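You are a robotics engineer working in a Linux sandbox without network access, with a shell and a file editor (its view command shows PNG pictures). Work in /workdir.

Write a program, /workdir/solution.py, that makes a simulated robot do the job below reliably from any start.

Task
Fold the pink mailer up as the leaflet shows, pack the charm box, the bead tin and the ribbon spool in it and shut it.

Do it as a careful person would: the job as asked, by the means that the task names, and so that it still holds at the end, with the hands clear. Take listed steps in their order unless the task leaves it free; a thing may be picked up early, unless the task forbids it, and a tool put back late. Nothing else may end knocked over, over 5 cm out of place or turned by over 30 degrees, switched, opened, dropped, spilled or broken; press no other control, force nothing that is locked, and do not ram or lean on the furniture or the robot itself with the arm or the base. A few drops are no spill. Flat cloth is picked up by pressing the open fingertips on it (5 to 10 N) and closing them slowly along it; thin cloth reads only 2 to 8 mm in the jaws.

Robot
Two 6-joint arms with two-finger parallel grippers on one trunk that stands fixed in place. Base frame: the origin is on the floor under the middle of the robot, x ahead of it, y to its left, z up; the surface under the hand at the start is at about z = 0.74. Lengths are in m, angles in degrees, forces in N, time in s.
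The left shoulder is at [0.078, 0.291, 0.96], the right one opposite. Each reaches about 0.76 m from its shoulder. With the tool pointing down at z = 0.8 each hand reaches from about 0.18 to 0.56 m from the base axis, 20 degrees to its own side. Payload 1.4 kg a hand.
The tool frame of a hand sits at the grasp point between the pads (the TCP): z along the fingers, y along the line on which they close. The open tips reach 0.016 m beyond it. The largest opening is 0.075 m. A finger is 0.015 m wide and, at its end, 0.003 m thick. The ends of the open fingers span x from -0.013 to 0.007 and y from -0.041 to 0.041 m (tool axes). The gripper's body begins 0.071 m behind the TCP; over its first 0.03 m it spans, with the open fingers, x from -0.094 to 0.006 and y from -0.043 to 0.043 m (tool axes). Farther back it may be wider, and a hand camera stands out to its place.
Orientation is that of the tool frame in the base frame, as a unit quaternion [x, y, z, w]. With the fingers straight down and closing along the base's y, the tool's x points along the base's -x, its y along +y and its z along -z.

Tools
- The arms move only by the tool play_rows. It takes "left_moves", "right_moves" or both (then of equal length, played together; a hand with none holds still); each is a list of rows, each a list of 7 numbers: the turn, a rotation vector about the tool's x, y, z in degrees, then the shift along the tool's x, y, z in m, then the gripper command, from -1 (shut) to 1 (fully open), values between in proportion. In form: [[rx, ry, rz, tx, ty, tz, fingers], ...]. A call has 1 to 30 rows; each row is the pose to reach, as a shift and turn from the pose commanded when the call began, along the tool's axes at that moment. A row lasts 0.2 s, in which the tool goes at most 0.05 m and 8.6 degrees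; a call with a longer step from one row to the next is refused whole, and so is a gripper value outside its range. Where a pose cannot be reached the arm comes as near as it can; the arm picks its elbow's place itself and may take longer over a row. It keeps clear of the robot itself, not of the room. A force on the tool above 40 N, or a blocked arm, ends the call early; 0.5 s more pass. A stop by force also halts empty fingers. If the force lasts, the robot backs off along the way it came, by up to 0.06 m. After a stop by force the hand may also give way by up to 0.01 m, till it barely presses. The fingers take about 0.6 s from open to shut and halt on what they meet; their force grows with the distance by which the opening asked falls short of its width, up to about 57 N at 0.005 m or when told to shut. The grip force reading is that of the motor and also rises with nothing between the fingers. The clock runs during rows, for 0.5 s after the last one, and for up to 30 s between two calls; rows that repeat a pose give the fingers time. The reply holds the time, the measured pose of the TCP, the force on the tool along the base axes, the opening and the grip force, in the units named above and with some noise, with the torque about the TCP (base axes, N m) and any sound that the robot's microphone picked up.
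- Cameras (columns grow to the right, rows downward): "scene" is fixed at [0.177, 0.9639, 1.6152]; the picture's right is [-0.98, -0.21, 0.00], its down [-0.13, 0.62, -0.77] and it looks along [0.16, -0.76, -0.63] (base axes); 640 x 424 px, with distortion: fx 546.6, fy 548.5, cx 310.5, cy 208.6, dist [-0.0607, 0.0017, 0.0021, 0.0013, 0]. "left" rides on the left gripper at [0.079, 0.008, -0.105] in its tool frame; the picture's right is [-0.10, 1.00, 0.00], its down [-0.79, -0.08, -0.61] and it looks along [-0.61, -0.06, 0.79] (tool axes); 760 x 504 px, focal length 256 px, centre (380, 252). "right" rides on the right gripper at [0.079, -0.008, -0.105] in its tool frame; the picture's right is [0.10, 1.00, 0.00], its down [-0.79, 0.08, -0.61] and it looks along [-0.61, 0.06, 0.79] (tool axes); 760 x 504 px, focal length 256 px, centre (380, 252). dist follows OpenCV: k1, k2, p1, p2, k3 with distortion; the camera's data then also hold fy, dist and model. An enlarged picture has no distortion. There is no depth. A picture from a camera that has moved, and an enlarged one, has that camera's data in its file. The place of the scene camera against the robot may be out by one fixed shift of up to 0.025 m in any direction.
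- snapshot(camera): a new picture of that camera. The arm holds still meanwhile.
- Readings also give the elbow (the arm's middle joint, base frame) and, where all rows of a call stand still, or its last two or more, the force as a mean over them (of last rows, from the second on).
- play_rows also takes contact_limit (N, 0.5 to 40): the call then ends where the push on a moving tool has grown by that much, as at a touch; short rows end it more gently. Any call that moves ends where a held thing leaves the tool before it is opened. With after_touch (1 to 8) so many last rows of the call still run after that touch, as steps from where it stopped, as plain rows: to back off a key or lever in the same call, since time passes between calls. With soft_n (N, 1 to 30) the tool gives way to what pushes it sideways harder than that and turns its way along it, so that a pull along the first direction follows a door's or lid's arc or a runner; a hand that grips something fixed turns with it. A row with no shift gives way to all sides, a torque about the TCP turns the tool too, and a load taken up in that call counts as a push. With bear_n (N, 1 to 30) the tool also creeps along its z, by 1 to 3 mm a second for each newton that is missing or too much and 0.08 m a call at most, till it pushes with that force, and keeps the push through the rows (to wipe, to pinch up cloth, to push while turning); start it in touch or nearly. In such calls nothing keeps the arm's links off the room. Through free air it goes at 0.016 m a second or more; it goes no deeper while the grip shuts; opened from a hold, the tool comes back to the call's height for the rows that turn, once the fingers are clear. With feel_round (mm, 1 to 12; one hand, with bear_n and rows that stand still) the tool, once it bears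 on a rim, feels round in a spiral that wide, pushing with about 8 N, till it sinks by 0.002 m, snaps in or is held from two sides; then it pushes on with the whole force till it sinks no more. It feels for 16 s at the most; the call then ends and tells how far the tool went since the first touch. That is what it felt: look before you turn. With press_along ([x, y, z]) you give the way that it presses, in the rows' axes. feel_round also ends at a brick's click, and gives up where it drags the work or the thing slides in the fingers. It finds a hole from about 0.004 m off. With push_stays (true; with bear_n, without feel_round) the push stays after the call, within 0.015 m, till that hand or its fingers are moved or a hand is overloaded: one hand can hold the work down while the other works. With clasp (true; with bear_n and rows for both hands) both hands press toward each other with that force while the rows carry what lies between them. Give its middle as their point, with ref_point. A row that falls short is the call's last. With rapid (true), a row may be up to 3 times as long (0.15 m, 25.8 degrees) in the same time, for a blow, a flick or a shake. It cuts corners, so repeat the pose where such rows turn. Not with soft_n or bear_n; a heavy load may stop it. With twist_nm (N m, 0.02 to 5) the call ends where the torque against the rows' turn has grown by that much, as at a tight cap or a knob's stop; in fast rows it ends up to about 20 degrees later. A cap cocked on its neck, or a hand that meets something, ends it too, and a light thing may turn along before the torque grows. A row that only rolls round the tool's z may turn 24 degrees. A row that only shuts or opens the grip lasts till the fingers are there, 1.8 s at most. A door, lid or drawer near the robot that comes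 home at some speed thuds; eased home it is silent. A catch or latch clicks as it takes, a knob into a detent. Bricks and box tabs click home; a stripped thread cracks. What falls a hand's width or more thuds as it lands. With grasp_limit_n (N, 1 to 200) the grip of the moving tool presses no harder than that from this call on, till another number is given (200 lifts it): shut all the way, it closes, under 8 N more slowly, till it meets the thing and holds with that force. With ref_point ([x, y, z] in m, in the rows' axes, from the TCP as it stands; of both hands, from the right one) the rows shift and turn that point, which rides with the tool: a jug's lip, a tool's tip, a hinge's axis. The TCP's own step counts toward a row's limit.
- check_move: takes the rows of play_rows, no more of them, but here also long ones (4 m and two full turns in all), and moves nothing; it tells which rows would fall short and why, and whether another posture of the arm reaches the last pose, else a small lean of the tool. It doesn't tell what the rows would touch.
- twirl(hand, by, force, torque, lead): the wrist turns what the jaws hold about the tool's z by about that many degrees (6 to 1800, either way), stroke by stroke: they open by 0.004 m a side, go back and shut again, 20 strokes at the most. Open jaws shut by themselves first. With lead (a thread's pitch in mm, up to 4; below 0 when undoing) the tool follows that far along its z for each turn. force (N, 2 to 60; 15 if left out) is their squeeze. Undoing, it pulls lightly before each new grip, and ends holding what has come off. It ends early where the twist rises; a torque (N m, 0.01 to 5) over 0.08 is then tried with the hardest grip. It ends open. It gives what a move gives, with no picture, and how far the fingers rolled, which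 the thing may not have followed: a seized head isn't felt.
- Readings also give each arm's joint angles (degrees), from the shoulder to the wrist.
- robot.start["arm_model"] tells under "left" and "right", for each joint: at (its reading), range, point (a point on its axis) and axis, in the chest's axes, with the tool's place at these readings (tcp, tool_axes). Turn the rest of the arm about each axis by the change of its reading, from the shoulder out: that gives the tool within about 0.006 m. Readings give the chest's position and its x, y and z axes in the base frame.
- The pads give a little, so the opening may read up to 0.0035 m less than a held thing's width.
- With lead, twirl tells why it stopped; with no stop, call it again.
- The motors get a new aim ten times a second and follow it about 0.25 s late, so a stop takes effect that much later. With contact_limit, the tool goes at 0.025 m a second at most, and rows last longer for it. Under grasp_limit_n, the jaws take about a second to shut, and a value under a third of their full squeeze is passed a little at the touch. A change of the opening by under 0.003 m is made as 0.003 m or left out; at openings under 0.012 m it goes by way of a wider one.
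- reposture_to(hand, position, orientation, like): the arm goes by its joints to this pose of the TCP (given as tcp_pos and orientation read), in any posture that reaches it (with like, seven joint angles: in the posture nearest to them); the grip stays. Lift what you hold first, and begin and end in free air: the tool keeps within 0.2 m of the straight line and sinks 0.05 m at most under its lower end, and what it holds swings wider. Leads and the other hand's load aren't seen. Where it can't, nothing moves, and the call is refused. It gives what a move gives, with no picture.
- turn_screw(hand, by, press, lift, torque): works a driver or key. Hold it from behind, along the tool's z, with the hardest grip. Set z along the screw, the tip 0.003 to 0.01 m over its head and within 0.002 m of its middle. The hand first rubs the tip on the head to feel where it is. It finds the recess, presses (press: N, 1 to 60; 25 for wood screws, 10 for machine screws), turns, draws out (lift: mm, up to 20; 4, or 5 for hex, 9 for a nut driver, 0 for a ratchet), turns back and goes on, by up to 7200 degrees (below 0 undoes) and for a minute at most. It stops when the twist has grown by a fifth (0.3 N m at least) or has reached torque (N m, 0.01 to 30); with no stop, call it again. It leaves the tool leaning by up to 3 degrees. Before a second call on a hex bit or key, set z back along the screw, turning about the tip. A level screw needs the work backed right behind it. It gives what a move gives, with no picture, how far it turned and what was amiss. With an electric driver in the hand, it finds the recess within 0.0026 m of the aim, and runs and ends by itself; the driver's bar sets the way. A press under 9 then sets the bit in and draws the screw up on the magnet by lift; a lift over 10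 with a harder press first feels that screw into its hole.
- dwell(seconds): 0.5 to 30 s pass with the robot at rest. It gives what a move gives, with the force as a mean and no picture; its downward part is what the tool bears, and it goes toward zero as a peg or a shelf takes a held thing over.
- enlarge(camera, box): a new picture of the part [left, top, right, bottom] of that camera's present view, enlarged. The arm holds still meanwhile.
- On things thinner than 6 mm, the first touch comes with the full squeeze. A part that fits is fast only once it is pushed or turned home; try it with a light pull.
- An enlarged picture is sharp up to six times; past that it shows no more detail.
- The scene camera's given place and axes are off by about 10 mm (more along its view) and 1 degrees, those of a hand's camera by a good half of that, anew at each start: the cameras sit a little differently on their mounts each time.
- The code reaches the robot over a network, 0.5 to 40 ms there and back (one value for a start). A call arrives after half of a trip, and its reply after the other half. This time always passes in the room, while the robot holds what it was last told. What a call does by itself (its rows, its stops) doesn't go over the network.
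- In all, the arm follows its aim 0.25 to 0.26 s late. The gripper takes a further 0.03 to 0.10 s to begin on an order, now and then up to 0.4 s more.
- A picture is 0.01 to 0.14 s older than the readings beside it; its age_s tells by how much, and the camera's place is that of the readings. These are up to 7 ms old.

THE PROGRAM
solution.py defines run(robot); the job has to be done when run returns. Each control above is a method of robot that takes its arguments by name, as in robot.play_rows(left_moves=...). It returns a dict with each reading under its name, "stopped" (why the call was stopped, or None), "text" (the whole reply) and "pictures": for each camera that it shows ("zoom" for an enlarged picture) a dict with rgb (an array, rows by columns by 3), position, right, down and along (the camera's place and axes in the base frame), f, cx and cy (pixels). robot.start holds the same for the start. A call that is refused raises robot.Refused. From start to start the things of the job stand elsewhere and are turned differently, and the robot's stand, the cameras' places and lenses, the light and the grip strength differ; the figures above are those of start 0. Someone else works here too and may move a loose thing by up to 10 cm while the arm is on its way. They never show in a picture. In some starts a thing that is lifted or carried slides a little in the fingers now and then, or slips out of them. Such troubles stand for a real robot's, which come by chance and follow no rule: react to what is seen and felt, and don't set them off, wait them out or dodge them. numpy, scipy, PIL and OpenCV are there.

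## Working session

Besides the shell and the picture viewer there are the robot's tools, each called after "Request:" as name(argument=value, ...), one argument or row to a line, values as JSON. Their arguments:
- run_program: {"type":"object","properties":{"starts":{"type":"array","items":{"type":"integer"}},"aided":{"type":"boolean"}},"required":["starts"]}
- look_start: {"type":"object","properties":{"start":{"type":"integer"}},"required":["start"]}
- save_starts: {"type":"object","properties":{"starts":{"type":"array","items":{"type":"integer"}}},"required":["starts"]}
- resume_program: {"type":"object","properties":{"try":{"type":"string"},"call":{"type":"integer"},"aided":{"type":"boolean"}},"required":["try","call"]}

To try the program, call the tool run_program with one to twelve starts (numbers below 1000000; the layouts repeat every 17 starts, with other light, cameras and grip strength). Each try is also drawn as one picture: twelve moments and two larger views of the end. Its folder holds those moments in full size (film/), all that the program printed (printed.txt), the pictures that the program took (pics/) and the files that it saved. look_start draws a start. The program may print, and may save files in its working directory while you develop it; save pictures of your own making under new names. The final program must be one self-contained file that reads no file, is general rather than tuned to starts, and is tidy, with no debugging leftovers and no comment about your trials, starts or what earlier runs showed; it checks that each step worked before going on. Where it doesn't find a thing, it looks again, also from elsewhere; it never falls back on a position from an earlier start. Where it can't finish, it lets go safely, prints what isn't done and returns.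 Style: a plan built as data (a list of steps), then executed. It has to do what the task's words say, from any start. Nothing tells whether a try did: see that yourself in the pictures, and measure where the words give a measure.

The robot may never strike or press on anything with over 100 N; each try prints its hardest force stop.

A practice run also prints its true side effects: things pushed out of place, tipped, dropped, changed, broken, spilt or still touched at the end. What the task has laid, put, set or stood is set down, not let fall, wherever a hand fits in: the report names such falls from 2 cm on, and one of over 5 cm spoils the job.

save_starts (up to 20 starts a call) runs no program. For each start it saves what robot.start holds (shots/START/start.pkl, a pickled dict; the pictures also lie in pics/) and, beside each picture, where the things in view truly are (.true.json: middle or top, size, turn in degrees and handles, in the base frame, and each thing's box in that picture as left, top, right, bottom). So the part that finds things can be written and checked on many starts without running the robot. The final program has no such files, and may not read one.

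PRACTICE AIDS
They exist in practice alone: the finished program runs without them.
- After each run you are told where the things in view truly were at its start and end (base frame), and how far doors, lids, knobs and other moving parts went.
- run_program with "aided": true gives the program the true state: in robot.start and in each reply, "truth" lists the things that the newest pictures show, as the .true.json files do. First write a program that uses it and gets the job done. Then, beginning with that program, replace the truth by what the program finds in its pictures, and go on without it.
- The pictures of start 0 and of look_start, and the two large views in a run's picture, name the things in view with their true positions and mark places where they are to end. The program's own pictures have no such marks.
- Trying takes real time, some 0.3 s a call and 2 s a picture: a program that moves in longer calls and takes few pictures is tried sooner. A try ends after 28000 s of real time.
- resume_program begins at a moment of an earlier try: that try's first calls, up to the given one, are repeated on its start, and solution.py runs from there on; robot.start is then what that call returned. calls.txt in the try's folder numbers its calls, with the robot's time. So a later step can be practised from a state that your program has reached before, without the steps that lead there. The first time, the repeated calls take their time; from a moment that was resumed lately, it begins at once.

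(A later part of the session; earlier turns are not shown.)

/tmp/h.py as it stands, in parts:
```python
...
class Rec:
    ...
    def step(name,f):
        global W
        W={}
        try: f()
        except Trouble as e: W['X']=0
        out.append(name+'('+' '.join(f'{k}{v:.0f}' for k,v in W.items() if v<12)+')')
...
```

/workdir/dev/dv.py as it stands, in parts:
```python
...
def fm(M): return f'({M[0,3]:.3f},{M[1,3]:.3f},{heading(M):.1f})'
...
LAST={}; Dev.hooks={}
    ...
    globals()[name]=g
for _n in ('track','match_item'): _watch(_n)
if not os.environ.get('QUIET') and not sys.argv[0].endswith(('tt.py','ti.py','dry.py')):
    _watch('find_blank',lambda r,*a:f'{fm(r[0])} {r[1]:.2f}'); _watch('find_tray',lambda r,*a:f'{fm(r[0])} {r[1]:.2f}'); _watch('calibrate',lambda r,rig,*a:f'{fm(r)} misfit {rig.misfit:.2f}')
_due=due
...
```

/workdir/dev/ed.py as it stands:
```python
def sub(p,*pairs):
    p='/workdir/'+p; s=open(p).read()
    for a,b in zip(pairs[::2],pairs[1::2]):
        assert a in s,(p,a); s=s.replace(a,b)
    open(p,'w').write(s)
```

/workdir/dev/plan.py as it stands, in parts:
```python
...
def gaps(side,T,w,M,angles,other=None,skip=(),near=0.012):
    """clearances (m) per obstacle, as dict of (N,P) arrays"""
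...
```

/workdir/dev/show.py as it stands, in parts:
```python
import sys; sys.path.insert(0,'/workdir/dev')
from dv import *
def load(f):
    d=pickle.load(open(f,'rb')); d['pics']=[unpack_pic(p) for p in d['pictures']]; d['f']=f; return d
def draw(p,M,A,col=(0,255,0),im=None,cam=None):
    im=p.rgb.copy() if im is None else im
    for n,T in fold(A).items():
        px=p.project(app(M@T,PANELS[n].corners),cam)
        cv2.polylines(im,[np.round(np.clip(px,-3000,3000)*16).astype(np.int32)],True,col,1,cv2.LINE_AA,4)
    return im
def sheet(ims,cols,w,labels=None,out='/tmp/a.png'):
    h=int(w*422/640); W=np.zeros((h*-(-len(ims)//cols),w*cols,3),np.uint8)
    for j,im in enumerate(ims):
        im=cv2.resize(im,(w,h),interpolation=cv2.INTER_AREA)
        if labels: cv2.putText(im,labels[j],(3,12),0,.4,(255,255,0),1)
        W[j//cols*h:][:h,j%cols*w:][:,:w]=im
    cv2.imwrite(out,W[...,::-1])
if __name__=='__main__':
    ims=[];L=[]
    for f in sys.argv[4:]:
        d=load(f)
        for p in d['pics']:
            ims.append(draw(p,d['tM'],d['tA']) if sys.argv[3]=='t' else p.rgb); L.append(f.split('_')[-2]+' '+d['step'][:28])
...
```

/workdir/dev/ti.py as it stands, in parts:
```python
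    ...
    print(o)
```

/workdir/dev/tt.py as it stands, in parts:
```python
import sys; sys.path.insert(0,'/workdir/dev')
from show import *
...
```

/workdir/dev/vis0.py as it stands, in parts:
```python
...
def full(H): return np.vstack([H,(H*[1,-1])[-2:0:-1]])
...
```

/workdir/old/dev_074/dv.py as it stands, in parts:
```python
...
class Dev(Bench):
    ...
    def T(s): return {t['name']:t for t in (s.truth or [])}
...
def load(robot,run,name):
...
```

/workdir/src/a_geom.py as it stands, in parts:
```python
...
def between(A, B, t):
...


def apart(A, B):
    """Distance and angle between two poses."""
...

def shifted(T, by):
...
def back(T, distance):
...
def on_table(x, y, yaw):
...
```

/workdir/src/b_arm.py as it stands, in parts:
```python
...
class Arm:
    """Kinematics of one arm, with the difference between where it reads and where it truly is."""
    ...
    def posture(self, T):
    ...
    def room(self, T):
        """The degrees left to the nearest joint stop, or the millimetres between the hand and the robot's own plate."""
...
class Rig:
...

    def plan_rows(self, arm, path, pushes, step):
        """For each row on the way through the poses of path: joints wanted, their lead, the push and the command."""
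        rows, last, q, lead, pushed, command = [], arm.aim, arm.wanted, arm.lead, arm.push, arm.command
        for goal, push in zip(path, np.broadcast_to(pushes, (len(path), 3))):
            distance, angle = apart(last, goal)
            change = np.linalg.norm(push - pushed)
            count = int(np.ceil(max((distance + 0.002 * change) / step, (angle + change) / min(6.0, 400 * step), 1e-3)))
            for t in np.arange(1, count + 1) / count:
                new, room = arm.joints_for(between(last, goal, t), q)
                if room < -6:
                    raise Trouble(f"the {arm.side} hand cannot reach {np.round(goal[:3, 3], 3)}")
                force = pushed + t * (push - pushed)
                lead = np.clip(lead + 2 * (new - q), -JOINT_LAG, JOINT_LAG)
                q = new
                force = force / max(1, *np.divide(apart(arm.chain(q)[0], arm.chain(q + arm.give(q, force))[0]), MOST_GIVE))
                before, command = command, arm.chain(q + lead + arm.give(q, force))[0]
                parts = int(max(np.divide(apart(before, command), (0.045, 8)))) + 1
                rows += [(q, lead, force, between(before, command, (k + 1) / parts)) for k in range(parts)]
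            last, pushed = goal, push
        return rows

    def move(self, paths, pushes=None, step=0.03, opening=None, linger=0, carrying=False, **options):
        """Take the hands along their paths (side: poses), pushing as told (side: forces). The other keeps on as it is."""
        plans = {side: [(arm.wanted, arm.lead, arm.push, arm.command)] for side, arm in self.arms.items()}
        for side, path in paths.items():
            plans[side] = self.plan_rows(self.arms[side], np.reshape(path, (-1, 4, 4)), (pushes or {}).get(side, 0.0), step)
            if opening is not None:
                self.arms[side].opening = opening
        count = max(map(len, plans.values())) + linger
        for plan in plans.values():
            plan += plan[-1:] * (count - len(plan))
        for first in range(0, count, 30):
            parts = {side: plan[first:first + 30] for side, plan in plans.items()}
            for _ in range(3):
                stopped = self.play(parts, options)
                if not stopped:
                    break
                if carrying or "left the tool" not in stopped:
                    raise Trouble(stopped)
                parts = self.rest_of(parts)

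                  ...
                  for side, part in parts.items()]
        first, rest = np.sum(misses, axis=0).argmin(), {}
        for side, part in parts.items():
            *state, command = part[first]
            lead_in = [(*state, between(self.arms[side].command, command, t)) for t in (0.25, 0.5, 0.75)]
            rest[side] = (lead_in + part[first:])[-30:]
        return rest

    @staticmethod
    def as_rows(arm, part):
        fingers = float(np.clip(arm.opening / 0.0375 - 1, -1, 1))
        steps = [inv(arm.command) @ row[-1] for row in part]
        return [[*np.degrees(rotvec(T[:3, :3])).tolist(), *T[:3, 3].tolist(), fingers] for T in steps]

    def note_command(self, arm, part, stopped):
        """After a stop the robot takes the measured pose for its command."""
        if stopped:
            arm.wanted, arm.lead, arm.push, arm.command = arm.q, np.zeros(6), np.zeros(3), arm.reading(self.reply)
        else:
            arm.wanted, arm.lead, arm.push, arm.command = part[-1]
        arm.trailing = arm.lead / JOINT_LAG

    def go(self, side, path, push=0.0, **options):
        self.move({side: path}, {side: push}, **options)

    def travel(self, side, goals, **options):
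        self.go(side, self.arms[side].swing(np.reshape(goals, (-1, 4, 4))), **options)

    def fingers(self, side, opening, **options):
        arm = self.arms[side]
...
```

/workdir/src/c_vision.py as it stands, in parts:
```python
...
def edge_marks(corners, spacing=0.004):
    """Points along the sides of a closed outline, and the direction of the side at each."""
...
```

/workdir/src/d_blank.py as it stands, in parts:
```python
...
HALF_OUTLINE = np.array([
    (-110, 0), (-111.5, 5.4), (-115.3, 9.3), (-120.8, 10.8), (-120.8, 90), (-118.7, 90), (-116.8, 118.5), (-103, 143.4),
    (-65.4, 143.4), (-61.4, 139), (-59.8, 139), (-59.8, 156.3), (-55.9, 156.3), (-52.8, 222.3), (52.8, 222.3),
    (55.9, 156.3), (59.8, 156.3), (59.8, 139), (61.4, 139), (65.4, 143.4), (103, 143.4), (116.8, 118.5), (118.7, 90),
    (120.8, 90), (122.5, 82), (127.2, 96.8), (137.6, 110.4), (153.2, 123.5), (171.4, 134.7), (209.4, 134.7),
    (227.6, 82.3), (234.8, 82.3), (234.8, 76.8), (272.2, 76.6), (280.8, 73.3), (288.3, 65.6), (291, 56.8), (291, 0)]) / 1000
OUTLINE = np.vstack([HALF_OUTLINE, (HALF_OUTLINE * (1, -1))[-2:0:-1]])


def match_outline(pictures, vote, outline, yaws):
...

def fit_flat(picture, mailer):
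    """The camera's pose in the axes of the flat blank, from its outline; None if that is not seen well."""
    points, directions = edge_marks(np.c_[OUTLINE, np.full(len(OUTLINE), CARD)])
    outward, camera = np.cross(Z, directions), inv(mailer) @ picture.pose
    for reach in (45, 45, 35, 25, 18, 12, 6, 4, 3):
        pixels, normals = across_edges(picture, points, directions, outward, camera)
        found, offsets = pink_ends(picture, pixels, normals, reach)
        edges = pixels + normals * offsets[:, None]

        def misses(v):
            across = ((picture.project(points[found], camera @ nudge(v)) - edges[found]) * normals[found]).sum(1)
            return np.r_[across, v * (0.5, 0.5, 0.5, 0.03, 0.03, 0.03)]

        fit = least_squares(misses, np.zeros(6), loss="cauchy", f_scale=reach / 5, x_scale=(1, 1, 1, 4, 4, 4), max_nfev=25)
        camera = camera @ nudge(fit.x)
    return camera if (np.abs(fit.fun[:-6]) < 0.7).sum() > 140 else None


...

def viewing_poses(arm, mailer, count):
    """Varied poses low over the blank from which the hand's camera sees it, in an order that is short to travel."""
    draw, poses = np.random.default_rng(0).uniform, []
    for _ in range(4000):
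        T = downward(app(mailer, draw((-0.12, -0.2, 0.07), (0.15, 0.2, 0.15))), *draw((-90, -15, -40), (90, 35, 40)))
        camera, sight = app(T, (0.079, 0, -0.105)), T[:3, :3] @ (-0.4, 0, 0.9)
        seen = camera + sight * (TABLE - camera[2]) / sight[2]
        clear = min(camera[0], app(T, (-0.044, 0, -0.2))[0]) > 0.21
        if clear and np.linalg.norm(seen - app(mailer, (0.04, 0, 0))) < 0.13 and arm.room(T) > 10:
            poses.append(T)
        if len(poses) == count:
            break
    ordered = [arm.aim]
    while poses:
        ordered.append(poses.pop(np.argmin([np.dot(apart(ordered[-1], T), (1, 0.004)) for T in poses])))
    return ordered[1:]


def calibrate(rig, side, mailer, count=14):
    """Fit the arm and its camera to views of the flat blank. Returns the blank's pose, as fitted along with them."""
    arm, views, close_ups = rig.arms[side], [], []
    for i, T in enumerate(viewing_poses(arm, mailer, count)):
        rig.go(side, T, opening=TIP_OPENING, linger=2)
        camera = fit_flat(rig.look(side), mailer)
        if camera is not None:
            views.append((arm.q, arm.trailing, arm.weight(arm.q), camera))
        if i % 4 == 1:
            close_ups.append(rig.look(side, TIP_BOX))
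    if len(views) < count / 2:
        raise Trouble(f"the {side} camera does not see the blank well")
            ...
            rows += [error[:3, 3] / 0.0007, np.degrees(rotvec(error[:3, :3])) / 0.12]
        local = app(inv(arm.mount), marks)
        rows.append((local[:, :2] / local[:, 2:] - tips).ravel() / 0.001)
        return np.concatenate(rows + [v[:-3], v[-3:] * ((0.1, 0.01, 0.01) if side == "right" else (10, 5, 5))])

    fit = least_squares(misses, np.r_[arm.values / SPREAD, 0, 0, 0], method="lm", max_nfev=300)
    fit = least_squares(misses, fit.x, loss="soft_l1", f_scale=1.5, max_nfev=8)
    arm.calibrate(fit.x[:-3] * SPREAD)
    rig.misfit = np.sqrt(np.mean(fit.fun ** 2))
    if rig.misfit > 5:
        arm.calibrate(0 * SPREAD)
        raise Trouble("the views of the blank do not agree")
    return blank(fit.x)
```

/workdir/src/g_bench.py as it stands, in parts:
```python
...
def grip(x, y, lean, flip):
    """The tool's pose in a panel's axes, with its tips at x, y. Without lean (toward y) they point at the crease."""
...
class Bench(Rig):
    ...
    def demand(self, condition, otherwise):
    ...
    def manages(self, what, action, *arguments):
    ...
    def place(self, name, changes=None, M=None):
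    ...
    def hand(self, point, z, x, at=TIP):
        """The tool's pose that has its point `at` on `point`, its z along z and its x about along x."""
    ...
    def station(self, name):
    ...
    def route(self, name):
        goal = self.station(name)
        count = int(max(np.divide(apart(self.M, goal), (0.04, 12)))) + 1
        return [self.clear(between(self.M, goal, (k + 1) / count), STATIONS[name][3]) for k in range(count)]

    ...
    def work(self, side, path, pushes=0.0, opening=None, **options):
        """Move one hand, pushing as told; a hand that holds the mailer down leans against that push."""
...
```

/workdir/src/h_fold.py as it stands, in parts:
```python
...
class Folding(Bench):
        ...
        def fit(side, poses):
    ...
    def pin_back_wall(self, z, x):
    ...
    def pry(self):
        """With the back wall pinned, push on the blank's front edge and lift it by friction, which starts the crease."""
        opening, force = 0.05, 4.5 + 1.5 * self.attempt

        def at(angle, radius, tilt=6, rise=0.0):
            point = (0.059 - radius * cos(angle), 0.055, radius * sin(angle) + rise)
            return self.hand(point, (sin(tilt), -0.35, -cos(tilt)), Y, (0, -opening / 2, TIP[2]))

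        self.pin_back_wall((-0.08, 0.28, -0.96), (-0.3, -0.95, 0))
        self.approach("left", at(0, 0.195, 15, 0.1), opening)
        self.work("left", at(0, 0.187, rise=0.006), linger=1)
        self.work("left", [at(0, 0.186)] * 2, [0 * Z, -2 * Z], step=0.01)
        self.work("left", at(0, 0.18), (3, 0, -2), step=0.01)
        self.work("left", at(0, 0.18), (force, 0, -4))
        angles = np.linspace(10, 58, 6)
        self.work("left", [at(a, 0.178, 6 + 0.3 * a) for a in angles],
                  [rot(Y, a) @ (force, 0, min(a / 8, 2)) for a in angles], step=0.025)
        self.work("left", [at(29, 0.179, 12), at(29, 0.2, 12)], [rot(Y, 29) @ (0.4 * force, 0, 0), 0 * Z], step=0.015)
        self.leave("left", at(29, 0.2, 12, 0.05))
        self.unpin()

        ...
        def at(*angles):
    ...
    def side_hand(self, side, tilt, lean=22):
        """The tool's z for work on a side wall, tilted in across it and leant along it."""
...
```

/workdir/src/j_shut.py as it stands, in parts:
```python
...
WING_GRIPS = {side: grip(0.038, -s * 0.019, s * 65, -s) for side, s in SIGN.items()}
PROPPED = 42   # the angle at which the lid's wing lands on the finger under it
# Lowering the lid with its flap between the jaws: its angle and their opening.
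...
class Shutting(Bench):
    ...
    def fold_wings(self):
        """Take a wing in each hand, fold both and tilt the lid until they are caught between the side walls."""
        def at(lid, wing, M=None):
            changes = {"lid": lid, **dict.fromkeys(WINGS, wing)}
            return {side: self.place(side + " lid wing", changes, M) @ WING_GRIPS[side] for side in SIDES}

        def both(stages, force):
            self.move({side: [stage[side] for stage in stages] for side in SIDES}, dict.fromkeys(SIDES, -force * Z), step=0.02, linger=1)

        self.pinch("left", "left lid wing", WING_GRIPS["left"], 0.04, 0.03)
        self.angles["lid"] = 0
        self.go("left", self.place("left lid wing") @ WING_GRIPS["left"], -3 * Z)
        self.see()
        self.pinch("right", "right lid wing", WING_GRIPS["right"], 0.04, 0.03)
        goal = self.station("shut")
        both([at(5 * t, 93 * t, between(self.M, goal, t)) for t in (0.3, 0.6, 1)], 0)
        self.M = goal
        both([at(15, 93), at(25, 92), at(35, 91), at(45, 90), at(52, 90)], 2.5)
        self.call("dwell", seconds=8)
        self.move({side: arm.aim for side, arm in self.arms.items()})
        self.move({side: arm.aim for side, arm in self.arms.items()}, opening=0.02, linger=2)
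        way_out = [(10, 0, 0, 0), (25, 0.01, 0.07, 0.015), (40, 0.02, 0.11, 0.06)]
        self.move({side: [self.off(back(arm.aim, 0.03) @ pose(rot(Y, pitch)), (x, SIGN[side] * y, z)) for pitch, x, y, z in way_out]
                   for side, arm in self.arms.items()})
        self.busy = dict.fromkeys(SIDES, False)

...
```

```bash
cd /workdir; export OMP_NUM_THREADS=1; cat dev/ed.py; python3 - <<'E'
import sys; sys.path.insert(0,'/workdir/dev')
from ed import sub
sub('src/b_arm.py',
'''    def plan_rows(self, arm, path, pushes, step):
        """For each row on the way through the poses of path: joints wanted, their lead, the push and the command."""
        rows, last, q, lead, pushed, command = [], arm.aim, arm.wanted, arm.lead, arm.push, arm.command
        for goal, push in zip(path, np.broadcast_to(pushes, (len(path), 3))):
            distance, angle = apart(last, goal)
            change = np.linalg.norm(push - pushed)
            count = int(np.ceil(max((distance + 0.002 * change) / step, (angle + change) / min(6.0, 400 * step), 1e-3)))
''','''    @staticmethod
    def row_counts(arm, path, pushes, step):
        """How many rows it takes to get on to each pose of the path."""
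        distances, angles = np.transpose([apart(A, B) for A, B in zip([arm.aim, *path], path)])
        changes = np.linalg.norm(np.diff([arm.push, *pushes], axis=0), axis=1)
        counts = np.maximum((distances + 0.002 * changes) / step, (angles + changes) / min(6.0, 400 * step))
        return np.maximum(np.ceil(counts), 1)

    @staticmethod
    def plan_rows(arm, path, pushes, counts):
        """For each row on the way through the poses of path: joints wanted, their lead, the push and the command."""
        rows, last, q, lead, pushed, command = [], arm.aim, arm.wanted, arm.lead, arm.push, arm.command
        for goal, push, count in zip(path, pushes, counts):
''',
'''        """Take the hands along their paths (side: poses), pushing as told (side: forces). The other keeps on as it is."""
        plans = {side: [(arm.wanted, arm.lead, arm.push, arm.command)] for side, arm in self.arms.items()}
        for side, path in paths.items():
            plans[side] = self.plan_rows(self.arms[side], np.reshape(path, (-1, 4, 4)), (pushes or {}).get(side, 0.0), step)
''','''        """Take the hands along their paths (side: poses), pushing as told (side: forces); paths of one length keep in step.
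        A hand without a path keeps on as it is."""
        paths = {side: np.reshape(path, (-1, 4, 4)) for side, path in paths.items()}
        pushes = {side: np.broadcast_to((pushes or {}).get(side, 0.0), (len(path), 3)) for side, path in paths.items()}
        counts = {side: self.row_counts(self.arms[side], path, pushes[side], step) for side, path in paths.items()}
        plans = {side: [(arm.wanted, arm.lead, arm.push, arm.command)] for side, arm in self.arms.items()}
        for side, path in paths.items():
            in_step = np.max([other for other in counts.values() if len(other) == len(path)], axis=0)
            plans[side] = self.plan_rows(self.arms[side], path, pushes[side], in_step)
''')
sub('src/g_bench.py','(0.04, 12)))) + 1','(0.01, 4)))) + 1')
sub('src/j_shut.py','''        goal = self.station("shut")
        both([at(5 * t, 93 * t, between(self.M, goal, t)) for t in (0.3, 0.6, 1)], 0)
        self.M = goal
''','''        way = self.route("shut")
        both([at(0, 0)], DRAG)
        both([at(5 * t, 93 * t, M) for t, M in zip(np.linspace(0, 1, len(way) + 1)[1:], way)], DRAG)
        self.M = way[-1]
''','PROPPED = 42','DRAG = 1.5\nPROPPED = 42')
sub('src/h_fold.py','''        angles = np.linspace(10, 58, 6)
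        self.work("left", [at(a, 0.178, 6 + 0.3 * a) for a in angles],
                  [rot(Y, a) @ (force, 0, min(a / 8, 2)) for a in angles], step=0.025)
''','''        self.demand(any(self.manages("lift the blank", lift, top) for top in (58, 53, 48)), "the hands are in each other's way")
''','''        self.pin_back_wall((-0.08, 0.28, -0.96), (-0.3, -0.95, 0))
''','''        def lift(top):
            angles = np.linspace(10, top, 6)
            self.work("left", [at(a, 0.178, 6 + 0.3 * a) for a in angles],
                      [rot(Y, a) @ (force, 0, min(a / 8, 2)) for a in angles], step=0.025)

        self.pin_back_wall((-0.08, 0.28, -0.96), (-0.3, -0.95, 0))
''')
sub('src/d_blank.py',
'''def fit_flat(picture, mailer):
    """The camera's pose in the axes of the flat blank, from its outline; None if that is not seen well."""
    points, directions = edge_marks(np.c_[OUTLINE, np.full(len(OUTLINE), CARD)])
''','''def fit_flat(picture, mailer):
    """The camera's pose in the axes of the flat blank, from its outline; None if that is not seen well."""
    points, directions = RIM
''','.sum() > 140 else','.sum() > 120 else',
'''(HALF_OUTLINE * (1, -1))[-2:0:-1]])
''','''(HALF_OUTLINE * (1, -1))[-2:0:-1]])
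RIM = edge_marks(np.c_[OUTLINE, np.full(len(OUTLINE), CARD)])
''',
'''def viewing_poses(arm, mailer, count):
    """Varied poses low over the blank from which the hand's camera sees it, in an order that is short to travel."""
    draw, poses = np.random.default_rng(0).uniform, []
''','''def rim_in_view(camera, mailer):
    """How many points of the blank's rim a hand's camera should see, past its gripper and the robot's plate."""
    points = app(mailer, RIM[0])
    local = app(inv(camera), points[points[:, 0] > 0.19])
    x, y = local[:, :2].T / np.maximum(local[:, 2], 1e-4)
    return ((np.abs(x) < 1.45) & (np.abs(y) < 0.95) & ((y < 0.1) | (np.abs(x) > 0.6))).sum()


def viewing_poses(arm, mailer, count, seed):
    """Varied poses low over the blank from which the hand's camera sees it, in an order that is short to travel."""
    draw, poses = np.random.default_rng(seed).uniform, []
''',
'''        camera, sight = app(T, (0.079, 0, -0.105)), T[:3, :3] @ (-0.4, 0, 0.9)
        seen = camera + sight * (TABLE - camera[2]) / sight[2]
        clear = min(camera[0], app(T, (-0.044, 0, -0.2))[0]) > 0.21
        if clear and np.linalg.norm(seen - app(mailer, (0.04, 0, 0))) < 0.13 and arm.room(T) > 10:
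''','''        camera = T @ arm.mount
        if min(camera[0, 3], app(T, (-0.044, 0, -0.2))[0]) > 0.21 and rim_in_view(camera, mailer) > 165 and arm.room(T) > 10:
''',
'viewing_poses(arm, mailer, count)):','viewing_poses(arm, mailer, count, rig.attempt)):',
'''    rig.misfit = np.sqrt(np.mean(fit.fun ** 2))
    if rig.misfit > 5:''','''    if np.mean(fit.fun ** 2) > 9:''')
sub('dev/dv.py',"f'{fm(r)} misfit {rig.misfit:.2f}'","f'{fm(r)} misfit {np.sqrt(np.mean(LAST[\"least_squares\"].fun**2)):.2f} n{len(LAST[\"least_squares\"].fun)}'","('track','match_item')","('track','match_item','least_squares')")
E
cat > /tmp/vp.py <<'E'
import sys; sys.path.insert(0,'/workdir/dev'); sys.argv[0]='tt.py'
from dv import *
L=[(.296,-.156,-8),(.409,-.252,27),(.325,-.088,-32),(.344,-.135,7),(.441,-.286,-29),(.421,-.225,-24),(.297,-.157,-7),(.389,-.14,5),(.428,-.105,25),(.285,-.196,5),(.352,-.097,-17),(.421,-.144,16),(.434,-.154,-30),(.325,-.124,-15),(.275,-.115,-37),(.35,-.231,5),(.284,-.196,-17)]
for k,l in enumerate(L):
    st=pickle.load(open(f'/workdir/shots/{k}/start.pkl','rb')); o=f'{k} '
    for side in SIDES:
        a=Arm(st,side); t=time.time(); P=viewing_poses(a,on_table(*l),14,1); Q=np.array([a.posture(T)[0] for T in P])
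        o+=f'| {side} {len(P)} {time.time()-t:.1f}s sd{np.round(Q.std(0))} z{np.mean([T[2,3] for T in P]):.2f}'
    print(o)
E
python3 /tmp/vp.py
```

```text
def sub(p,*pairs):
    p='/workdir/'+p; s=open(p).read()
    for a,b in zip(pairs[::2],pairs[1::2]):
        assert a in s,(p,a); s=s.replace(a,b)
    open(p,'w').write(s)
0 | left 14 0.2s sd[12 11 22 19 18 33] z0.85| right 14 0.1s sd[23 11 17 20 21 65] z0.86
1 | left 14 0.6s sd[9 11 21 15 17 38] z0.84| right 14 0.1s sd[23 13 22 20 20 46] z0.85
2 | left 14 0.2s sd[10 16 28 22 15 34] z0.85| right 14 0.1s sd[20 18 28 25 24 56] z0.86
3 | left 14 0.2s sd[10 15 26 21 19 37] z0.85| right 14 0.1s sd[24 17 20 16 17 58] z0.85
4 | left 14 1.7s sd[8 9 16 14 20 44] z0.85| right 14 0.1s sd[21 17 28 21 21 52] z0.85
5 | left 14 0.4s sd[10 8 16 16 13 31] z0.84| right 14 0.1s sd[22 16 23 19 23 56] z0.84
6 | left 14 0.2s sd[11 11 21 18 18 32] z0.85| right 14 0.1s sd[23 11 17 20 21 65] z0.86
7 | left 14 0.2s sd[11 15 26 22 15 38] z0.84| right 14 0.1s sd[23 21 29 20 20 51] z0.85
8 | left 14 0.2s sd[14 12 22 21 18 45] z0.84| right 14 0.1s sd[22 17 24 22 20 43] z0.85
9 | left 14 0.2s sd[10 15 28 23 19 27] z0.86| right 14 0.1s sd[24 11 16 20 22 57] z0.86
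10 | left 14 0.2s sd[11 17 30 23 15 35] z0.85| right 14 0.1s sd[20 12 16 15 18 55] z0.86
11 | left 14 0.2s sd[13 14 23 20 18 46] z0.84| right 14 0.1s sd[23 19 28 23 19 50] z0.85
12 | left 14 0.3s sd[10 7 16 18 11 28] z0.84| right 14 0.1s sd[18 18 25 20 23 45] z0.85
13 | left 14 0.2s sd[8 16 26 21 14 37] z0.84| right 14 0.1s sd[22 11 16 14 19 61] z0.85
14 | left 14 0.1s sd[10 13 25 22 17 29] z0.85| right 14 0.1s sd[20 17 26 21 23 45] z0.85
15 | left 14 0.4s sd[9 11 23 23 17 35] z0.84| right 14 0.1s sd[24 14 18 13 18 62] z0.85
16 | left 14 0.1s sd[10 12 25 17 22 32] z0.84| right 14 0.1s sd[28 13 20 22 22 61] z0.86
```

Request:
resume_program(
  try="084_start0",
  call=767,
  aided=true,
)

```text
start 0: the program ran to its end; ended at 760 s after 61 calls; force stops 0; side effects: none; picture: runs/091_start0/film.png
truly, at the start (base frame, m): pink mailer middle [0.296, -0.156, 0.741], turned -98.0 degrees; charm box middle [0.282, 0.217, 0.752], turned -81.0 degrees; pink mailer inside top [0.3, -0.157, 0.743], turned -98.0 degrees; bead tin middle [0.372, 0.225, 0.752], turned -95.0 degrees; ribbon spool middle [0.461, 0.233, 0.752], turned -70.0 degrees; pink mailer left outer wall middle [0.313, -0.033, 0.741], turned to -0.0 degrees (shut 90.0, open 0.0); pink mailer left front ear middle [0.223, -0.03, 0.741], turned to -0.0 degrees (shut 90.0, open 0.0); order tray middle [0.372, 0.225, 0.744], turned -85.0 degrees; pink mailer left wall top middle [0.317, 0.002, 0.741], turned to 0.0 degrees (shut 90.0, open 0.0); pink mailer front wall middle [0.207, -0.145, 0.741], turned to 0.0 degrees (shut 90.0, open 0.0); pink mailer left inner wall middle [0.322, 0.036, 0.741], turned to 0.0 degrees (shut 90.0, open 0.0); pink mailer left back ear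 middle [0.4, -0.053, 0.741], turned to 0.0 degrees (shut 90.0, open 0.0); pink mailer back wall middle [0.386, -0.168, 0.741], turned to -0.0 degrees (shut 90.0, open 0.0); pink mailer right front ear middle [0.192, -0.26, 0.741], turned to -0.0 degrees (shut 90.0, open 0.0); pink mailer right outer wall middle [0.28, -0.28, 0.741], turned to -0.0 degrees (shut 90.0, open 0.0); pink mailer left lid wing middle [0.489, -0.076, 0.741], turned to 0.0 degrees (shut 90.0, open 0.0)
truly, at the end (base frame, m): pink mailer middle [0.481, -0.092, 0.741], turned -101.0 degrees; charm box middle [0.463, -0.031, 0.751], turned 169.0 degrees; pink mailer inside top [0.485, -0.092, 0.743], turned -101.0 degrees; bead tin middle [0.45, -0.075, 0.752], turned 163.0 degrees; ribbon spool middle [0.442, -0.123, 0.751], turned -164.0 degrees; pink mailer tuck flap middle [0.472, -0.09, 0.93], turned to -2.5 degrees (shut 90.0, open 0.0); pink mailer right lid wing middle [0.475, -0.176, 0.844], turned to 84.2 degrees (shut 90.0, open 0.0); pink mailer left lid wing middle [0.507, -0.011, 0.844], turned to 84.9 degrees (shut 90.0, open 0.0); pink mailer right wall top middle [0.464, -0.18, 0.805], turned to 81.3 degrees (shut 90.0, open 0.0); pink mailer left wall top middle [0.499, -0.003, 0.805], turned to 80.2 degrees (shut 90.0, open 0.0); pink mailer lid middle [0.511, -0.097, 0.855], turned to 27.4 degrees (shut 90.0, open 0.0); pink mailer right outer wall middle [0.464, -0.183, 0.773], turned to 89.6 degrees (shut 90.0, open 0.0); pink mailer right inner wall middle [0.465, -0.177, 0.775], turned to 97.9 degrees (shut 90.0, open 0.0); pink mailer left front ear middle [0.466, 0.003, 0.772], turned to 89.5 degrees (shut 90.0, open 0.0); pink mailer left outer wall middle [0.499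, 0.0, 0.773], turned to 89.6 degrees (shut 90.0, open 0.0); pink mailer left inner wall middle [0.498, -0.007, 0.775], turned to 99.0 degrees (shut 90.0, open 0.0)
truly, parts that move: pink mailer left outer wall turns from 90 (shut) to 0 (open) degrees: -0 at the start, -0 to 89.6 on the way, 89.6 at the end; pink mailer left front ear turns from 90 (shut) to 0 (open) degrees: -0 at the start, -0 to 89.5 on the way, 89.5 at the end; pink mailer left wall top turns from 90 (shut) to 0 (open) degrees: 0 at the start, 0 to 80.2 on the way, 80.2 at the end; pink mailer front wall turns from 90 (shut) to 0 (open) degrees: 0 at the start, 0 to 89.5 on the way, 89.5 at the end; pink mailer left inner wall turns from 90 (shut) to 0 (open) degrees: 0 at the start, 0 to 99.1 on the way, 99 at the end; pink mailer left back ear turns from 90 (shut) to 0 (open) degrees: 0 at the start, 0 to 0 on the way, 0 at the end; pink mailer back wall turns from 90 (shut) to 0 (open) degrees: -0 at the start, -0 to 91.2 on the way, 91.2 at the end; pink mailer right front ear turns from 90 (shut) to 0 (open) degrees: -0 at the start, -0 to 89.5 on the way, 89.5 at the end
  seen (0.469,-0.095,-11.7) FW=92 BW=92 LID=27 LLW=90 RLW=84 q0.95 1s ERR -1.5,0.7,-0.0 LLW=5
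```

```bash
cd /workdir; cut -c1-200 runs/091_start0/log.txt | tail -n +10
```

```text
785 fold_wings:28    r[59 -121 133] e[2 0 3] f[-0.3 -0.4 1.4] w2.2 |0,-2,-0 t0 
     0 (0.340,-0.074,13.7) tilt 0 z 0.742 LOW=90  {'LID': -2, 'LLW': 1, 'RLW': 0, 'TF': 0, 'BW': 91} charm[-2 53 12] bead [-3 7 12] ribbo[-5 -41 12]
787 both:22          l[59 121 136] e[0 0 1] f[0.4 -0.3 -2.4] w2.2 r[57 -120 133] e[2 -1 3] f[0.2 -0.4 -0.6] w2.0 |-0,-1,-1 t0 
     0 (0.346,-0.074,11.1) tilt 0 z 0.742 LOW=90  {'LID': -2, 'LLW': 9, 'RLW': 8, 'TF': 0, 'BW': 91} charm[-5 53 12] bead [-6 8 12] ribbo[-6 -40 12]
     3 (0.360,-0.076,8.9) tilt 0 z 0.742 LOW=90  {'LID': -2, 'LLW': 18, 'RLW': 17, 'TF': 0, 'BW': 90} charm[-8 54 11] bead [-11 8 12] ribbo[-11 -40 11]
     6 (0.374,-0.078,6.5) tilt 0 z 0.742 LOW=90  {'LID': -1, 'LLW': 27, 'RLW': 26, 'TF': 0, 'BW': 90} charm[-13 54 12] bead [-18 8 12] ribbo[-17 -40 12]
     9 (0.389,-0.080,4.4) tilt 0 z 0.742 LOW=90  {'LID': 0, 'LLW': 36, 'RLW': 36, 'TF': -3, 'BW': 90} charm[-18 54 11] bead [-23 9 12] ribbo[-22 -40 11]
     12 (0.404,-0.081,2.2) tilt 0 z 0.742 LOW=90  {'LID': 1, 'LLW': 46, 'RLW': 45, 'TF': -5, 'BW': 90} charm[-23 55 12] bead [-27 8 12] ribbo[-26 -39 12]
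     15 (0.419,-0.083,-1.3) tilt 0 z 0.741 LOW=90  {'LID': 2, 'LLW': 56, 'RLW': 54, 'TF': -7, 'BW': 90} charm[-28 55 11] bead [-34 9 12] ribbo[-32 -39 11]
     18 (0.431,-0.084,-3.4) tilt 0 z 0.742 LOW=90  {'LID': 2, 'LLW': 64, 'RLW': 64, 'TF': -9, 'BW': 90} charm[-30 55 12] bead [-34 9 12] ribbo[-32 -39 12]
     21 (0.448,-0.085,-5.5) tilt 0 z 0.741 LOW=90  {'LID': 2, 'LLW': 74, 'RLW': 73, 'TF': -11, 'BW': 90} charm[-29 56 11] bead [-34 10 12] ribbo[-32 -38 11]
     24 (0.461,-0.086,-8.7) tilt 0 z 0.741 LOW=90  {'LID': 3, 'LLW': 84, 'RLW': 81, 'TF': -14, 'BW': 90} charm[-30 56 11] bead [-34 10 12] ribbo[-32 -38 11]
     27 (0.474,-0.087,-10.5) tilt 0 z 0.741 LOW=90  {'LID': 3, 'LLW': 92, 'RLW': 91, 'TF': -16, 'BW': 90} charm[-30 56 11] bead [-34 9 12] ribbo[-33 -38 11]
     0 (0.474,-0.087,-10.5) tilt 0 z 0.741 LOW=90  {'LID': 3, 'LLW': 92, 'RLW': 91, 'TF': -16, 'BW': 90} charm[-30 56 11] bead [-34 9 12] ribbo[-33 -38 11]
809 both:22          l[173 21 133] e[4 -6 0] f[0.9 -0.7 -1.6] w2.2 r[106 -129 130] e[4 -2 3] f[0.3 -0.5 -1.2] w2.0 |126,-47,-25 t0 LLW=92 RLW=91 LID=3 TF=-16
     0 (0.480,-0.089,-10.9) tilt 0 z 0.741 LOW=90  {'LID': 18, 'LLW': 92, 'RLW': 91, 'TF': -16, 'BW': 90} charm[-30 56 11] bead [-34 10 12] ribbo[-32 -38 11]
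     3 (0.481,-0.092,-11.4) tilt 0 z 0.742 LOW=90  {'LID': 33, 'LLW': 91, 'RLW': 89, 'TF': -15, 'BW': 90} charm[-30 56 12] bead [-34 10 12] ribbo[-33 -38 12]
     6 (0.482,-0.091,-10.9) tilt 0 z 0.741 LOW=90  {'LID': 47, 'LLW': 90, 'RLW': 89, 'TF': -15, 'BW': 90} charm[-30 56 11] bead [-34 10 12] ribbo[-33 -38 11]
     9 (0.482,-0.091,-10.9) tilt 0 z 0.741 LOW=90  {'LID': 50, 'LLW': 90, 'RLW': 89, 'TF': -15, 'BW': 90} charm[-30 56 11] bead [-34 10 12] ribbo[-33 -38 11]
817 both:22          l[-21 83 77] e[0 0 2] f[-1.9 0.6 -0.8] w2.2 r[-22 -83 77] e[1 0 2] f[1.2 0.1 -2.2] w2.2 |3,-0,-1 t0 LLW=90 RLW=89 LID=50
820 fold_wings:35    l[-21 83 78] e[0 0 1] f[-0.8 0.3 0.7] w2.2 r[-22 -83 78] e[1 1 1] f[1.6 0.2 -0.6] w2.2 |3,-0,-1 t0 
822 fold_wings:36    l[-21 85 78] e[0 -3 1] f[-0.2 -0.1 0.4] w20.2 r[-23 -85 76] e[2 2 3] f[1.2 0.1 -0] w20.2 |2,-0,-1 t0 LLW=85 RLW=84 LID=27
824 fold_wings:38    l[-36 190 137] e[0 2 -1] f[-0.2 0.2 -0.2] w20.2 r[-37 -191 137] e[0 -2 0] f[0.8 -0.1 -1.1] w20.2 |2,-0,-1 t0 TF=-2
  seen (0.469,-0.095,-11.7) FW=92 BW=92 LID=27 LLW=90 RLW=84 q0.95 1s ERR -1.5,0.7,-0.0 LLW=5
```

```bash
cd /workdir; export OMP_NUM_THREADS=1; cat > /tmp/wr.py <<'E'
import sys; sys.path.insert(0,'/workdir/dev'); sys.argv[0]='tt.py'
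from dv import *
s=pickle.load(open('/workdir/runs/084_start0/state_0767.pkl','rb'))
A=on_table(*STATIONS['wings'][:3]); B=on_table(*STATIONS['shut'][:3])
for wing in (0,30,60,90):
    print('wing',wing)
    for lid in (-30,-20,-10,0,20,35,52):
        o=f'{lid:4d} '
        for t in (0,.25,.5,.75,1):
            M=between(A,B,t); ch={"lid": lid, **dict.fromkeys(WINGS, wing)}
            o+='   '+'/'.join(f'{s.arms[k].room(s.place(k+" lid wing",ch,M)@WING_GRIPS[k]):4.0f}' for k in SIDES)
        print(o)
E
python3 /tmp/wr.py
```

```text
wing 0
 -30      12/ -90    -90/ -90    -90/ -90    -90/ -90    -90/ -90
 -20      27/  -9      9/ -14    -90/ -90    -90/ -90    -90/ -90
 -10      39/  11     28/  10      8/   8    -90/   7    -90/   5
   0      51/  27     43/  27     32/  27     12/  28    -90/  28
  20      37/  27     45/  32     56/  37     56/  42     48/  47
  35      25/  14     30/  17     37/  20     46/  24     48/  28
  52      16/  -8     16/  -5     20/  -2     26/   3     36/   8
wing 30
 -30      24/  -7      5/ -15    -90/ -90    -90/ -90    -90/ -90
 -20      37/  14     25/  12    -90/  10    -90/   7    -90/   3
 -10      48/  30     41/  30     30/  30    -90/  29    -90/  28
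   0      50/  46     54/  46     48/  47     38/  47     -1/  47
  20      33/  22     38/  25     46/  29     57/  33     70/  38
  35       8/   1     24/   4     29/   8     36/  12     46/  18
  52     -20/ -90     13/ -15     15/ -10     20/  -5     28/   1
wing 60
 -30      23/   9      7/   5    -90/  -0    -90/ -90    -90/ -90
 -20      35/  27     26/  25     10/  23    -90/  20    -90/  17
 -10      45/  42     41/  42     34/  41     21/  39    -90/  38
   0      54/  43     53/  47     51/  52     45/  57     31/  55
  20      25/  13     39/  17     45/  22     53/  27     63/  32
  35     -20/  -7     -1/  -3     29/   2     34/   8     41/  14
  52     -20/ -90     -5/ -22     18/ -12     21/  -5     23/   2
wing 90
 -30       9/  11    -90/   7    -90/  -0    -90/ -90    -90/ -90
 -20      21/  29     13/  26    -90/  23    -90/  18    -90/  12
 -10      31/  44     28/  42     23/  40    -90/  37    -90/  34
   0      39/  42     41/  47     40/  53     37/  54     24/  51
  20      18/  12     27/  17     53/  23     59/  29     65/  36
  35     -20/ -12     -9/  -2     33/   4     40/  11     45/  19
  52     -20/ -90     -9/ -21     25/  -9     28/  -1     25/   7
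```

```bash
cd /workdir; export OMP_NUM_THREADS=1; cat > /tmp/wr.py <<'E'
import sys; sys.path.insert(0,'/workdir/dev'); sys.argv[0]='tt.py'
from dv import *
s=pickle.load(open('/workdir/runs/084_start0/state_0767.pkl','rb'))
for dy in (0,-.06):
  M=shifted(on_table(*STATIONS['shut'][:3]),dy*Y)
  for k,sg in SIGN.items():
    for flip in (-sg,sg):
      o=f'{dy} {k} {flip:2d}'
      for lean in (0,15,30,45,55,65,80):
        G=grip(.038,-sg*.019,sg*lean,flip)
        o+=f'  {lean}:'+'/'.join(f'{min(s.arms[k].room(back(s.place(k+" lid wing",{"lid":lid},M)@G,b)) for b in (0,.05)):.0f}' for lid in (-22,0,18))
      print(o)
  print([[round(s.arms[k].room(back(s.place(k+" lid wing",{"lid":l,k+' lid wing':w},M)@WING_GRIPS[k],b))) for k in SIDES] for l,w,b in ((15,0,.06),(10,0,0),(15,0,0),(10,30,0),(5,60,0),(5,93,0),(52,90,0))])
E
python3 /tmp/wr.py; grep '^tray' runs/084_start*/log.txt; cat dev/dry.py
```

```text
0 left -1  0:-4/-5/-5  15:-90/-90/14  30:-90/-90/30  45:-90/-90/39  55:-90/-90/42  65:-90/-90/38  80:-90/-90/27
0 left  1  0:-90/-90/-90  15:-90/-90/-90  30:-90/-90/24  45:-90/-90/22  55:-90/-90/20  65:-90/-90/17  80:-90/-90/13
0 right  1  0:-90/-58/-78  15:-29/6/-1  30:-90/25/24  45:-90/25/35  55:-90/22/41  65:-90/18/46  80:-90/9/44
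0 right -1  0:-90/-41/-40  15:-90/12/11  30:-90/27/25  45:-90/27/27  55:-90/24/23  65:-90/20/20  80:-90/15/14
[[28, 44], [17, 46], [37, 47], [49, 53], [48, 55], [41, 58], [25, 7]]
-0.06 left -1  0:2/2/2  15:-90/-90/16  30:-90/-90/33  45:-90/-90/47  55:-90/-90/42  65:-90/-90/31  80:-90/-90/-90
-0.06 left  1  0:-90/-90/-90  15:-90/-90/-90  30:-90/-90/13  45:-90/-90/14  55:-90/-90/13  65:-90/-90/11  80:-90/-90/7
-0.06 right  1  0:-90/-59/-78  15:-90/-14/-28  30:-90/7/5  45:-90/14/22  55:-90/15/30  65:-90/13/36  80:-90/8/44
-0.06 right -1  0:-90/-61/-52  15:-90/-10/4  30:-90/9/25  45:-90/16/39  55:-90/17/34  65:-90/16/30  80:-90/12/23
[[17, 34], [-90, 38], [16, 38], [33, 52], [26, 52], [-6, 54], [34, -2]]
runs/084_start0/log.txt:tray (0.365,0.220,3.0) pry(0.375,-0.195,-26.0) fold(0.375,-0.120,-65.0) right ears(0.375,-0.195,-9.0) left ears(0.360,-0.195,-3.0) right side(0.362,-0.195,4.0) left side(0.368,-0.185,-2.0) pack(0.330,-0.035,-12.0) wings(0.330,-0.080,13.0) shut(0.468,-0.095,-11.0)
runs/084_start14/log.txt:tray (0.370,0.160,0.0) pry(0.375,-0.195,-26.0) fold(0.375,-0.120,-65.0) right ears(0.375,-0.195,-9.0) left ears(0.360,-0.195,-3.0) right side(0.362,-0.195,4.0) left side(0.368,-0.185,-2.0) pack(0.330,-0.040,-12.0) wings(0.330,-0.080,13.0) shut(0.468,-0.095,-11.0)
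runs/084_start4/log.txt:tray (0.550,0.050,3.0) pry(0.376,-0.250,-26.0) fold(0.375,-0.165,-65.0) right ears(0.375,-0.250,-9.0) left ears(0.360,-0.250,-3.0) right side(0.362,-0.255,4.0) left side(0.368,-0.185,-2.0) pack(0.331,-0.155,-12.0) wings(0.331,-0.080,13.0) shut(0.468,-0.135,-11.0)
runs/084_start8/log.txt:tray (0.460,0.235,-3.0) pry(0.382,-0.195,-26.0) fold(0.375,-0.120,-65.0) right ears(0.375,-0.195,-9.0) left ears(0.360,-0.195,-3.0) right side(0.362,-0.195,4.0) left side(0.368,-0.185,-2.0) pack(0.337,-0.035,-12.0) wings(0.337,-0.080,13.0) shut(0.468,-0.095,-11.0)
import sys; sys.path.insert(0,'/workdir/dev')
from dv import *
import plan,json
class Fake:
    class Refused(Exception): pass
class Dry(Job):
    n=0; rows=0
    def __init__(s,k):
        r=Fake(); r.start=pickle.load(open(f'/workdir/shots/{k}/start.pkl','rb')); Job.__init__(s,r); s.k=k; s.T={}
        for f in glob.glob(f'/workdir/shots/{k}/pics/*.true.json'):
            d=json.load(open(f)); s.T.update({t['name']:t for t in (d if isinstance(d,list) else d['things'])})
        s.items={n:pose(rot(Z,s.T[n]['yaw']+90),np.array(s.T[n]['centre'])-.0085*Z) for n in ITEMS}; s.msgs=[]; s.outcome={}
    def survey(s): s.survey0(); s.sure=True
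    def survey0(s):
        m=s.T['pink mailer']; s.move({side: s.arms[side].swing([PARKED[side]]) for side in SIDES})
        s.M=on_table(*m['centre'][:2],m['yaw']+90); s.tray=true_tray(s.T); s.edge=app(s.M,np.c_[OUTLINE,0*OUTLINE[:,0]])[:,0].min()
        if VERB: print({k:fm(s.station(k)) for k in STATIONS},fm(s.tray))
    def demand(s,c,o):
        if 'reach' in o: Job.demand(s,c,o)
    def look(s,*a): pass
    def glance(s,*a): pass
    def estimate(s,p,o): s.angles.update(o); s.sure=True
    def spot(s,p,name,around,reach):
        P=s.items[name]; s.forget(name)
        if s.inside(P): s.stowed[name]=app(inv(s.M),P[:3,3])
        else: s.places[name]=P
        return P
    def holds(s): return s.load is not None
    def latch_side(s,side,c): s.clicks=c; Job.latch_side(s,side,c)
    def set_down(s,T,h): n=s.load[0]; Job.set_down(s,T,h); s.items[n]=pose(rot(Z,bearing(np.cross(T[:3,1],Z))),app(T,TIP)-.007*Z)
    def note_command(s,arm,part,stopped): Job.note_command(s,arm,part,stopped); arm.q=arm.wanted
    def perform(s,step):
        s.tries[step.what]+=1; s.attempt=s.tries[step.what]
        try: step.action(s); s.see(step.outcome)
        except Trouble as t: s.msgs.append(f'TROUBLE {step.what} {t} {[x.lineno for x in traceback.extract_tb(t.__traceback__)][1:3]}'); raise
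    def see(s,outcome=None):
        s.angles.update(outcome or {}); Job.see(s,outcome)
    def call(s,name,**kw):
        s.n+=1
        if name=='play_rows':
            L={k:np.array([a.command@nudge(np.r_[r[:3],np.array(r[3:6])*1000]) for r in kw[k+'_moves']]) for k,a in s.arms.items()}; s.rows+=len(L['left']); worst={}
            def note(n,d,f,lim,i):
                if d.min()<worst.get(n,(lim,))[0]: worst[n]=(d.min(),f[d.argmin()],i)
            for k in SIDES:
                if np.abs(L[k]-s.arms[k].command).max()<1e-6: continue
                M=s.M if s.M is not None else on_table(5,5,0)
                g,far,room,q=plan.gaps(k,inv(M)@L[k],s.arms[k].opening,M,s.angles)
                for i in range(len(room)):
                    note('plate'+k[0],g['plate'][i],far,.008,i); note('room'+k[0],room[i:i+1]/1000,[0],.002,i)
                    if not s.busy[k] or caller().startswith(('pack','take','set_down','bear','put_in')):
                        for n in (PANELS if not s.busy[k] else ['lid','tuck flap','left lid wing','right lid wing','left outer wall','right inner wall','left inner wall','back wall','front wall']): note(k[0]+'-'+SH.get(n,n),g[n][i],far,.008,i)
            for i in range(len(L['left'])):
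                if np.linalg.norm(L['left'][i,:3,3]-L['right'][i,:3,3])<.38:
                    g,far,_,_=plan.gaps('left',L['left'][i:i+1],s.arms['left'].opening,np.eye(4),{},('right',L['right'][i],s.arms['right'].opening),skip=PANELS); note('hands',g['other'][0],far,-.002,i)
            if worst: s.msgs.append(f'{caller()}{"" if caller()!="see" else "("+str(list(s.tries)[-1][:18])+")"} '+' '.join(f'{n}:{d*1000:.0f}@{f*1000:.0f}r{i}/{len(L["left"])}' for n,(d,f,i) in worst.items()))
        return {'text':'','stopped':None}
PLAN[0]=PLAN[0]._replace(action=Dry.survey)
import dv; dv.in_place=lambda *a:True; dv.find_item=lambda *a:None
def one(k):
    import io,contextlib
    s=Dry(k)
    try:
        with contextlib.redirect_stdout(sys.stdout if VERB else io.StringIO()): 
            k0=0
            if os.environ.get('FROM'):
                s.survey(); s.M=s.station('left side'); s.latched=set(SIDES); s.tries['x']=1
                while os.environ['FROM'] not in PLAN[k0].what: s.angles.update(PLAN[k0].outcome); k0+=1
                s.see()
            work_through(s,PLAN[k0:])
    except Trouble: pass
    return k,s.msgs,s.n,s.rows,{a[:12]:b for a,b in s.tries.items() if b>1}
VERB=len(sys.argv)==2
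if __name__=='__main__':
    from multiprocessing import Pool
    ks=[int(a) for a in sys.argv[1:]] or range(17)
    if VERB:
        k,m,n,r,t=one(ks[0]); print('\n'.join(m)); print(n,r,t)
    else:
        import re,collections; agg=collections.OrderedDict()
        for k,m,n,r,t in Pool(2).map(one,ks):
            for l in m:
                if l.startswith('TROUBLE'): print(k,l); continue
                w=l.split(') ') if l.startswith('see(') else l.split(' ',1)
                for it in w[1].split(): a,b=it.split(':'); agg.setdefault((w[0],a),{}); d=agg[w[0],a]; d[k]=min(d.get(k,99),int(b.split('@')[0]))
        for (a,b),d in agg.items(): print(a,b,(f'all {min(d.values())}..{max(d.values())}' if len(d)>9 else ' '.join(f'{k}:{v}' for k,v in d.items())))
```

```bash
cd /workdir; export OMP_NUM_THREADS=1; cat > /tmp/wr.py <<'E'
import sys; sys.path.insert(0,'/workdir/dev'); sys.argv[0]='tt.py'
from dv import *
import plan
s=pickle.load(open('/workdir/runs/084_start0/state_0767.pkl','rb'))
for A,B in (((.33,-.035,-12),(.468,-.095,-11)),((.33,-.155,-12),(.468,-.135,-11))):
  A,B=on_table(*A),on_table(*B)
  print('left');
  for lid in (-22,-10,0,10,18):
    print(lid,[round(min(s.arms['left'].room(back(s.place("left lid wing",{"lid":lid},between(A,B,t))@WING_GRIPS['left'],b)) for b in (0,.05*(t==0)))) for t in (0,.25,.5,.75,1)])
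  for u in (-.03,-.04):
   for lean in (10,16,22,28):
    o=[]
    for t in (0,.5,1):
        s.M=between(A,B,t); T=s.hand((u,-.0903,.04),s.side_hand('right',0,lean),-X); o.append(round(min(s.arms['right'].room(back(T,b)) for b in (0,.07))))
    g=[]
    for lid in (10,18,25):
        G,far,room,q=plan.gaps('right',np.array([inv(s.M)@back(T,b) for b in (0,.035,.07)]),.035,s.M,{**s.angles,'lid':lid})
        g.append(round(1000*min(G[n].min() for n in ('lid','tuck flap','right lid wing'))))
    print(u,lean,o,g)
E
python3 /tmp/wr.py
```

```text
left
-22 [-90, -90, -90, -90, -90]
-10 [-2, -1, -90, -90, -90]
0 [21, 26, 17, -90, -90]
10 [38, 45, 40, 33, 17]
18 [46, 49, 48, 48, 44]
-0.03 10 [18, 44, 43] [-25, -19, -12]
-0.03 16 [6, 38, 51] [-8, -15, -10]
-0.03 22 [-7, 33, 45] [12, -4, -9]
-0.03 28 [-20, 22, 38] [21, 9, -1]
-0.04 10 [17, 42, 44] [-20, -18, -10]
-0.04 16 [6, 36, 49] [2, -13, -12]
-0.04 22 [-7, 23, 43] [21, 4, -3]
-0.04 28 [-20, 12, 36] [31, 19, 8]
left
-22 [-90, -90, -90, -90, -90]
-10 [-90, -90, -90, -90, -90]
0 [16, 17, -90, -90, -90]
10 [38, 41, 35, 25, -90]
18 [52, 57, 53, 48, 38]
-0.03 10 [18, 36, 45] [-22, -17, -12]
-0.03 16 [6, 30, 48] [-8, -12, -10]
-0.03 22 [-7, 24, 41] [12, -3, -9]
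-0.03 28 [-20, 18, 34] [21, 9, -1]
-0.04 10 [17, 34, 45] [-20, -17, -10]
-0.04 16 [6, 28, 46] [0, -12, -12]
-0.04 22 [-7, 22, 39] [21, 3, -2]
-0.04 28 [-20, 12, 32] [31, 19, 8]
```

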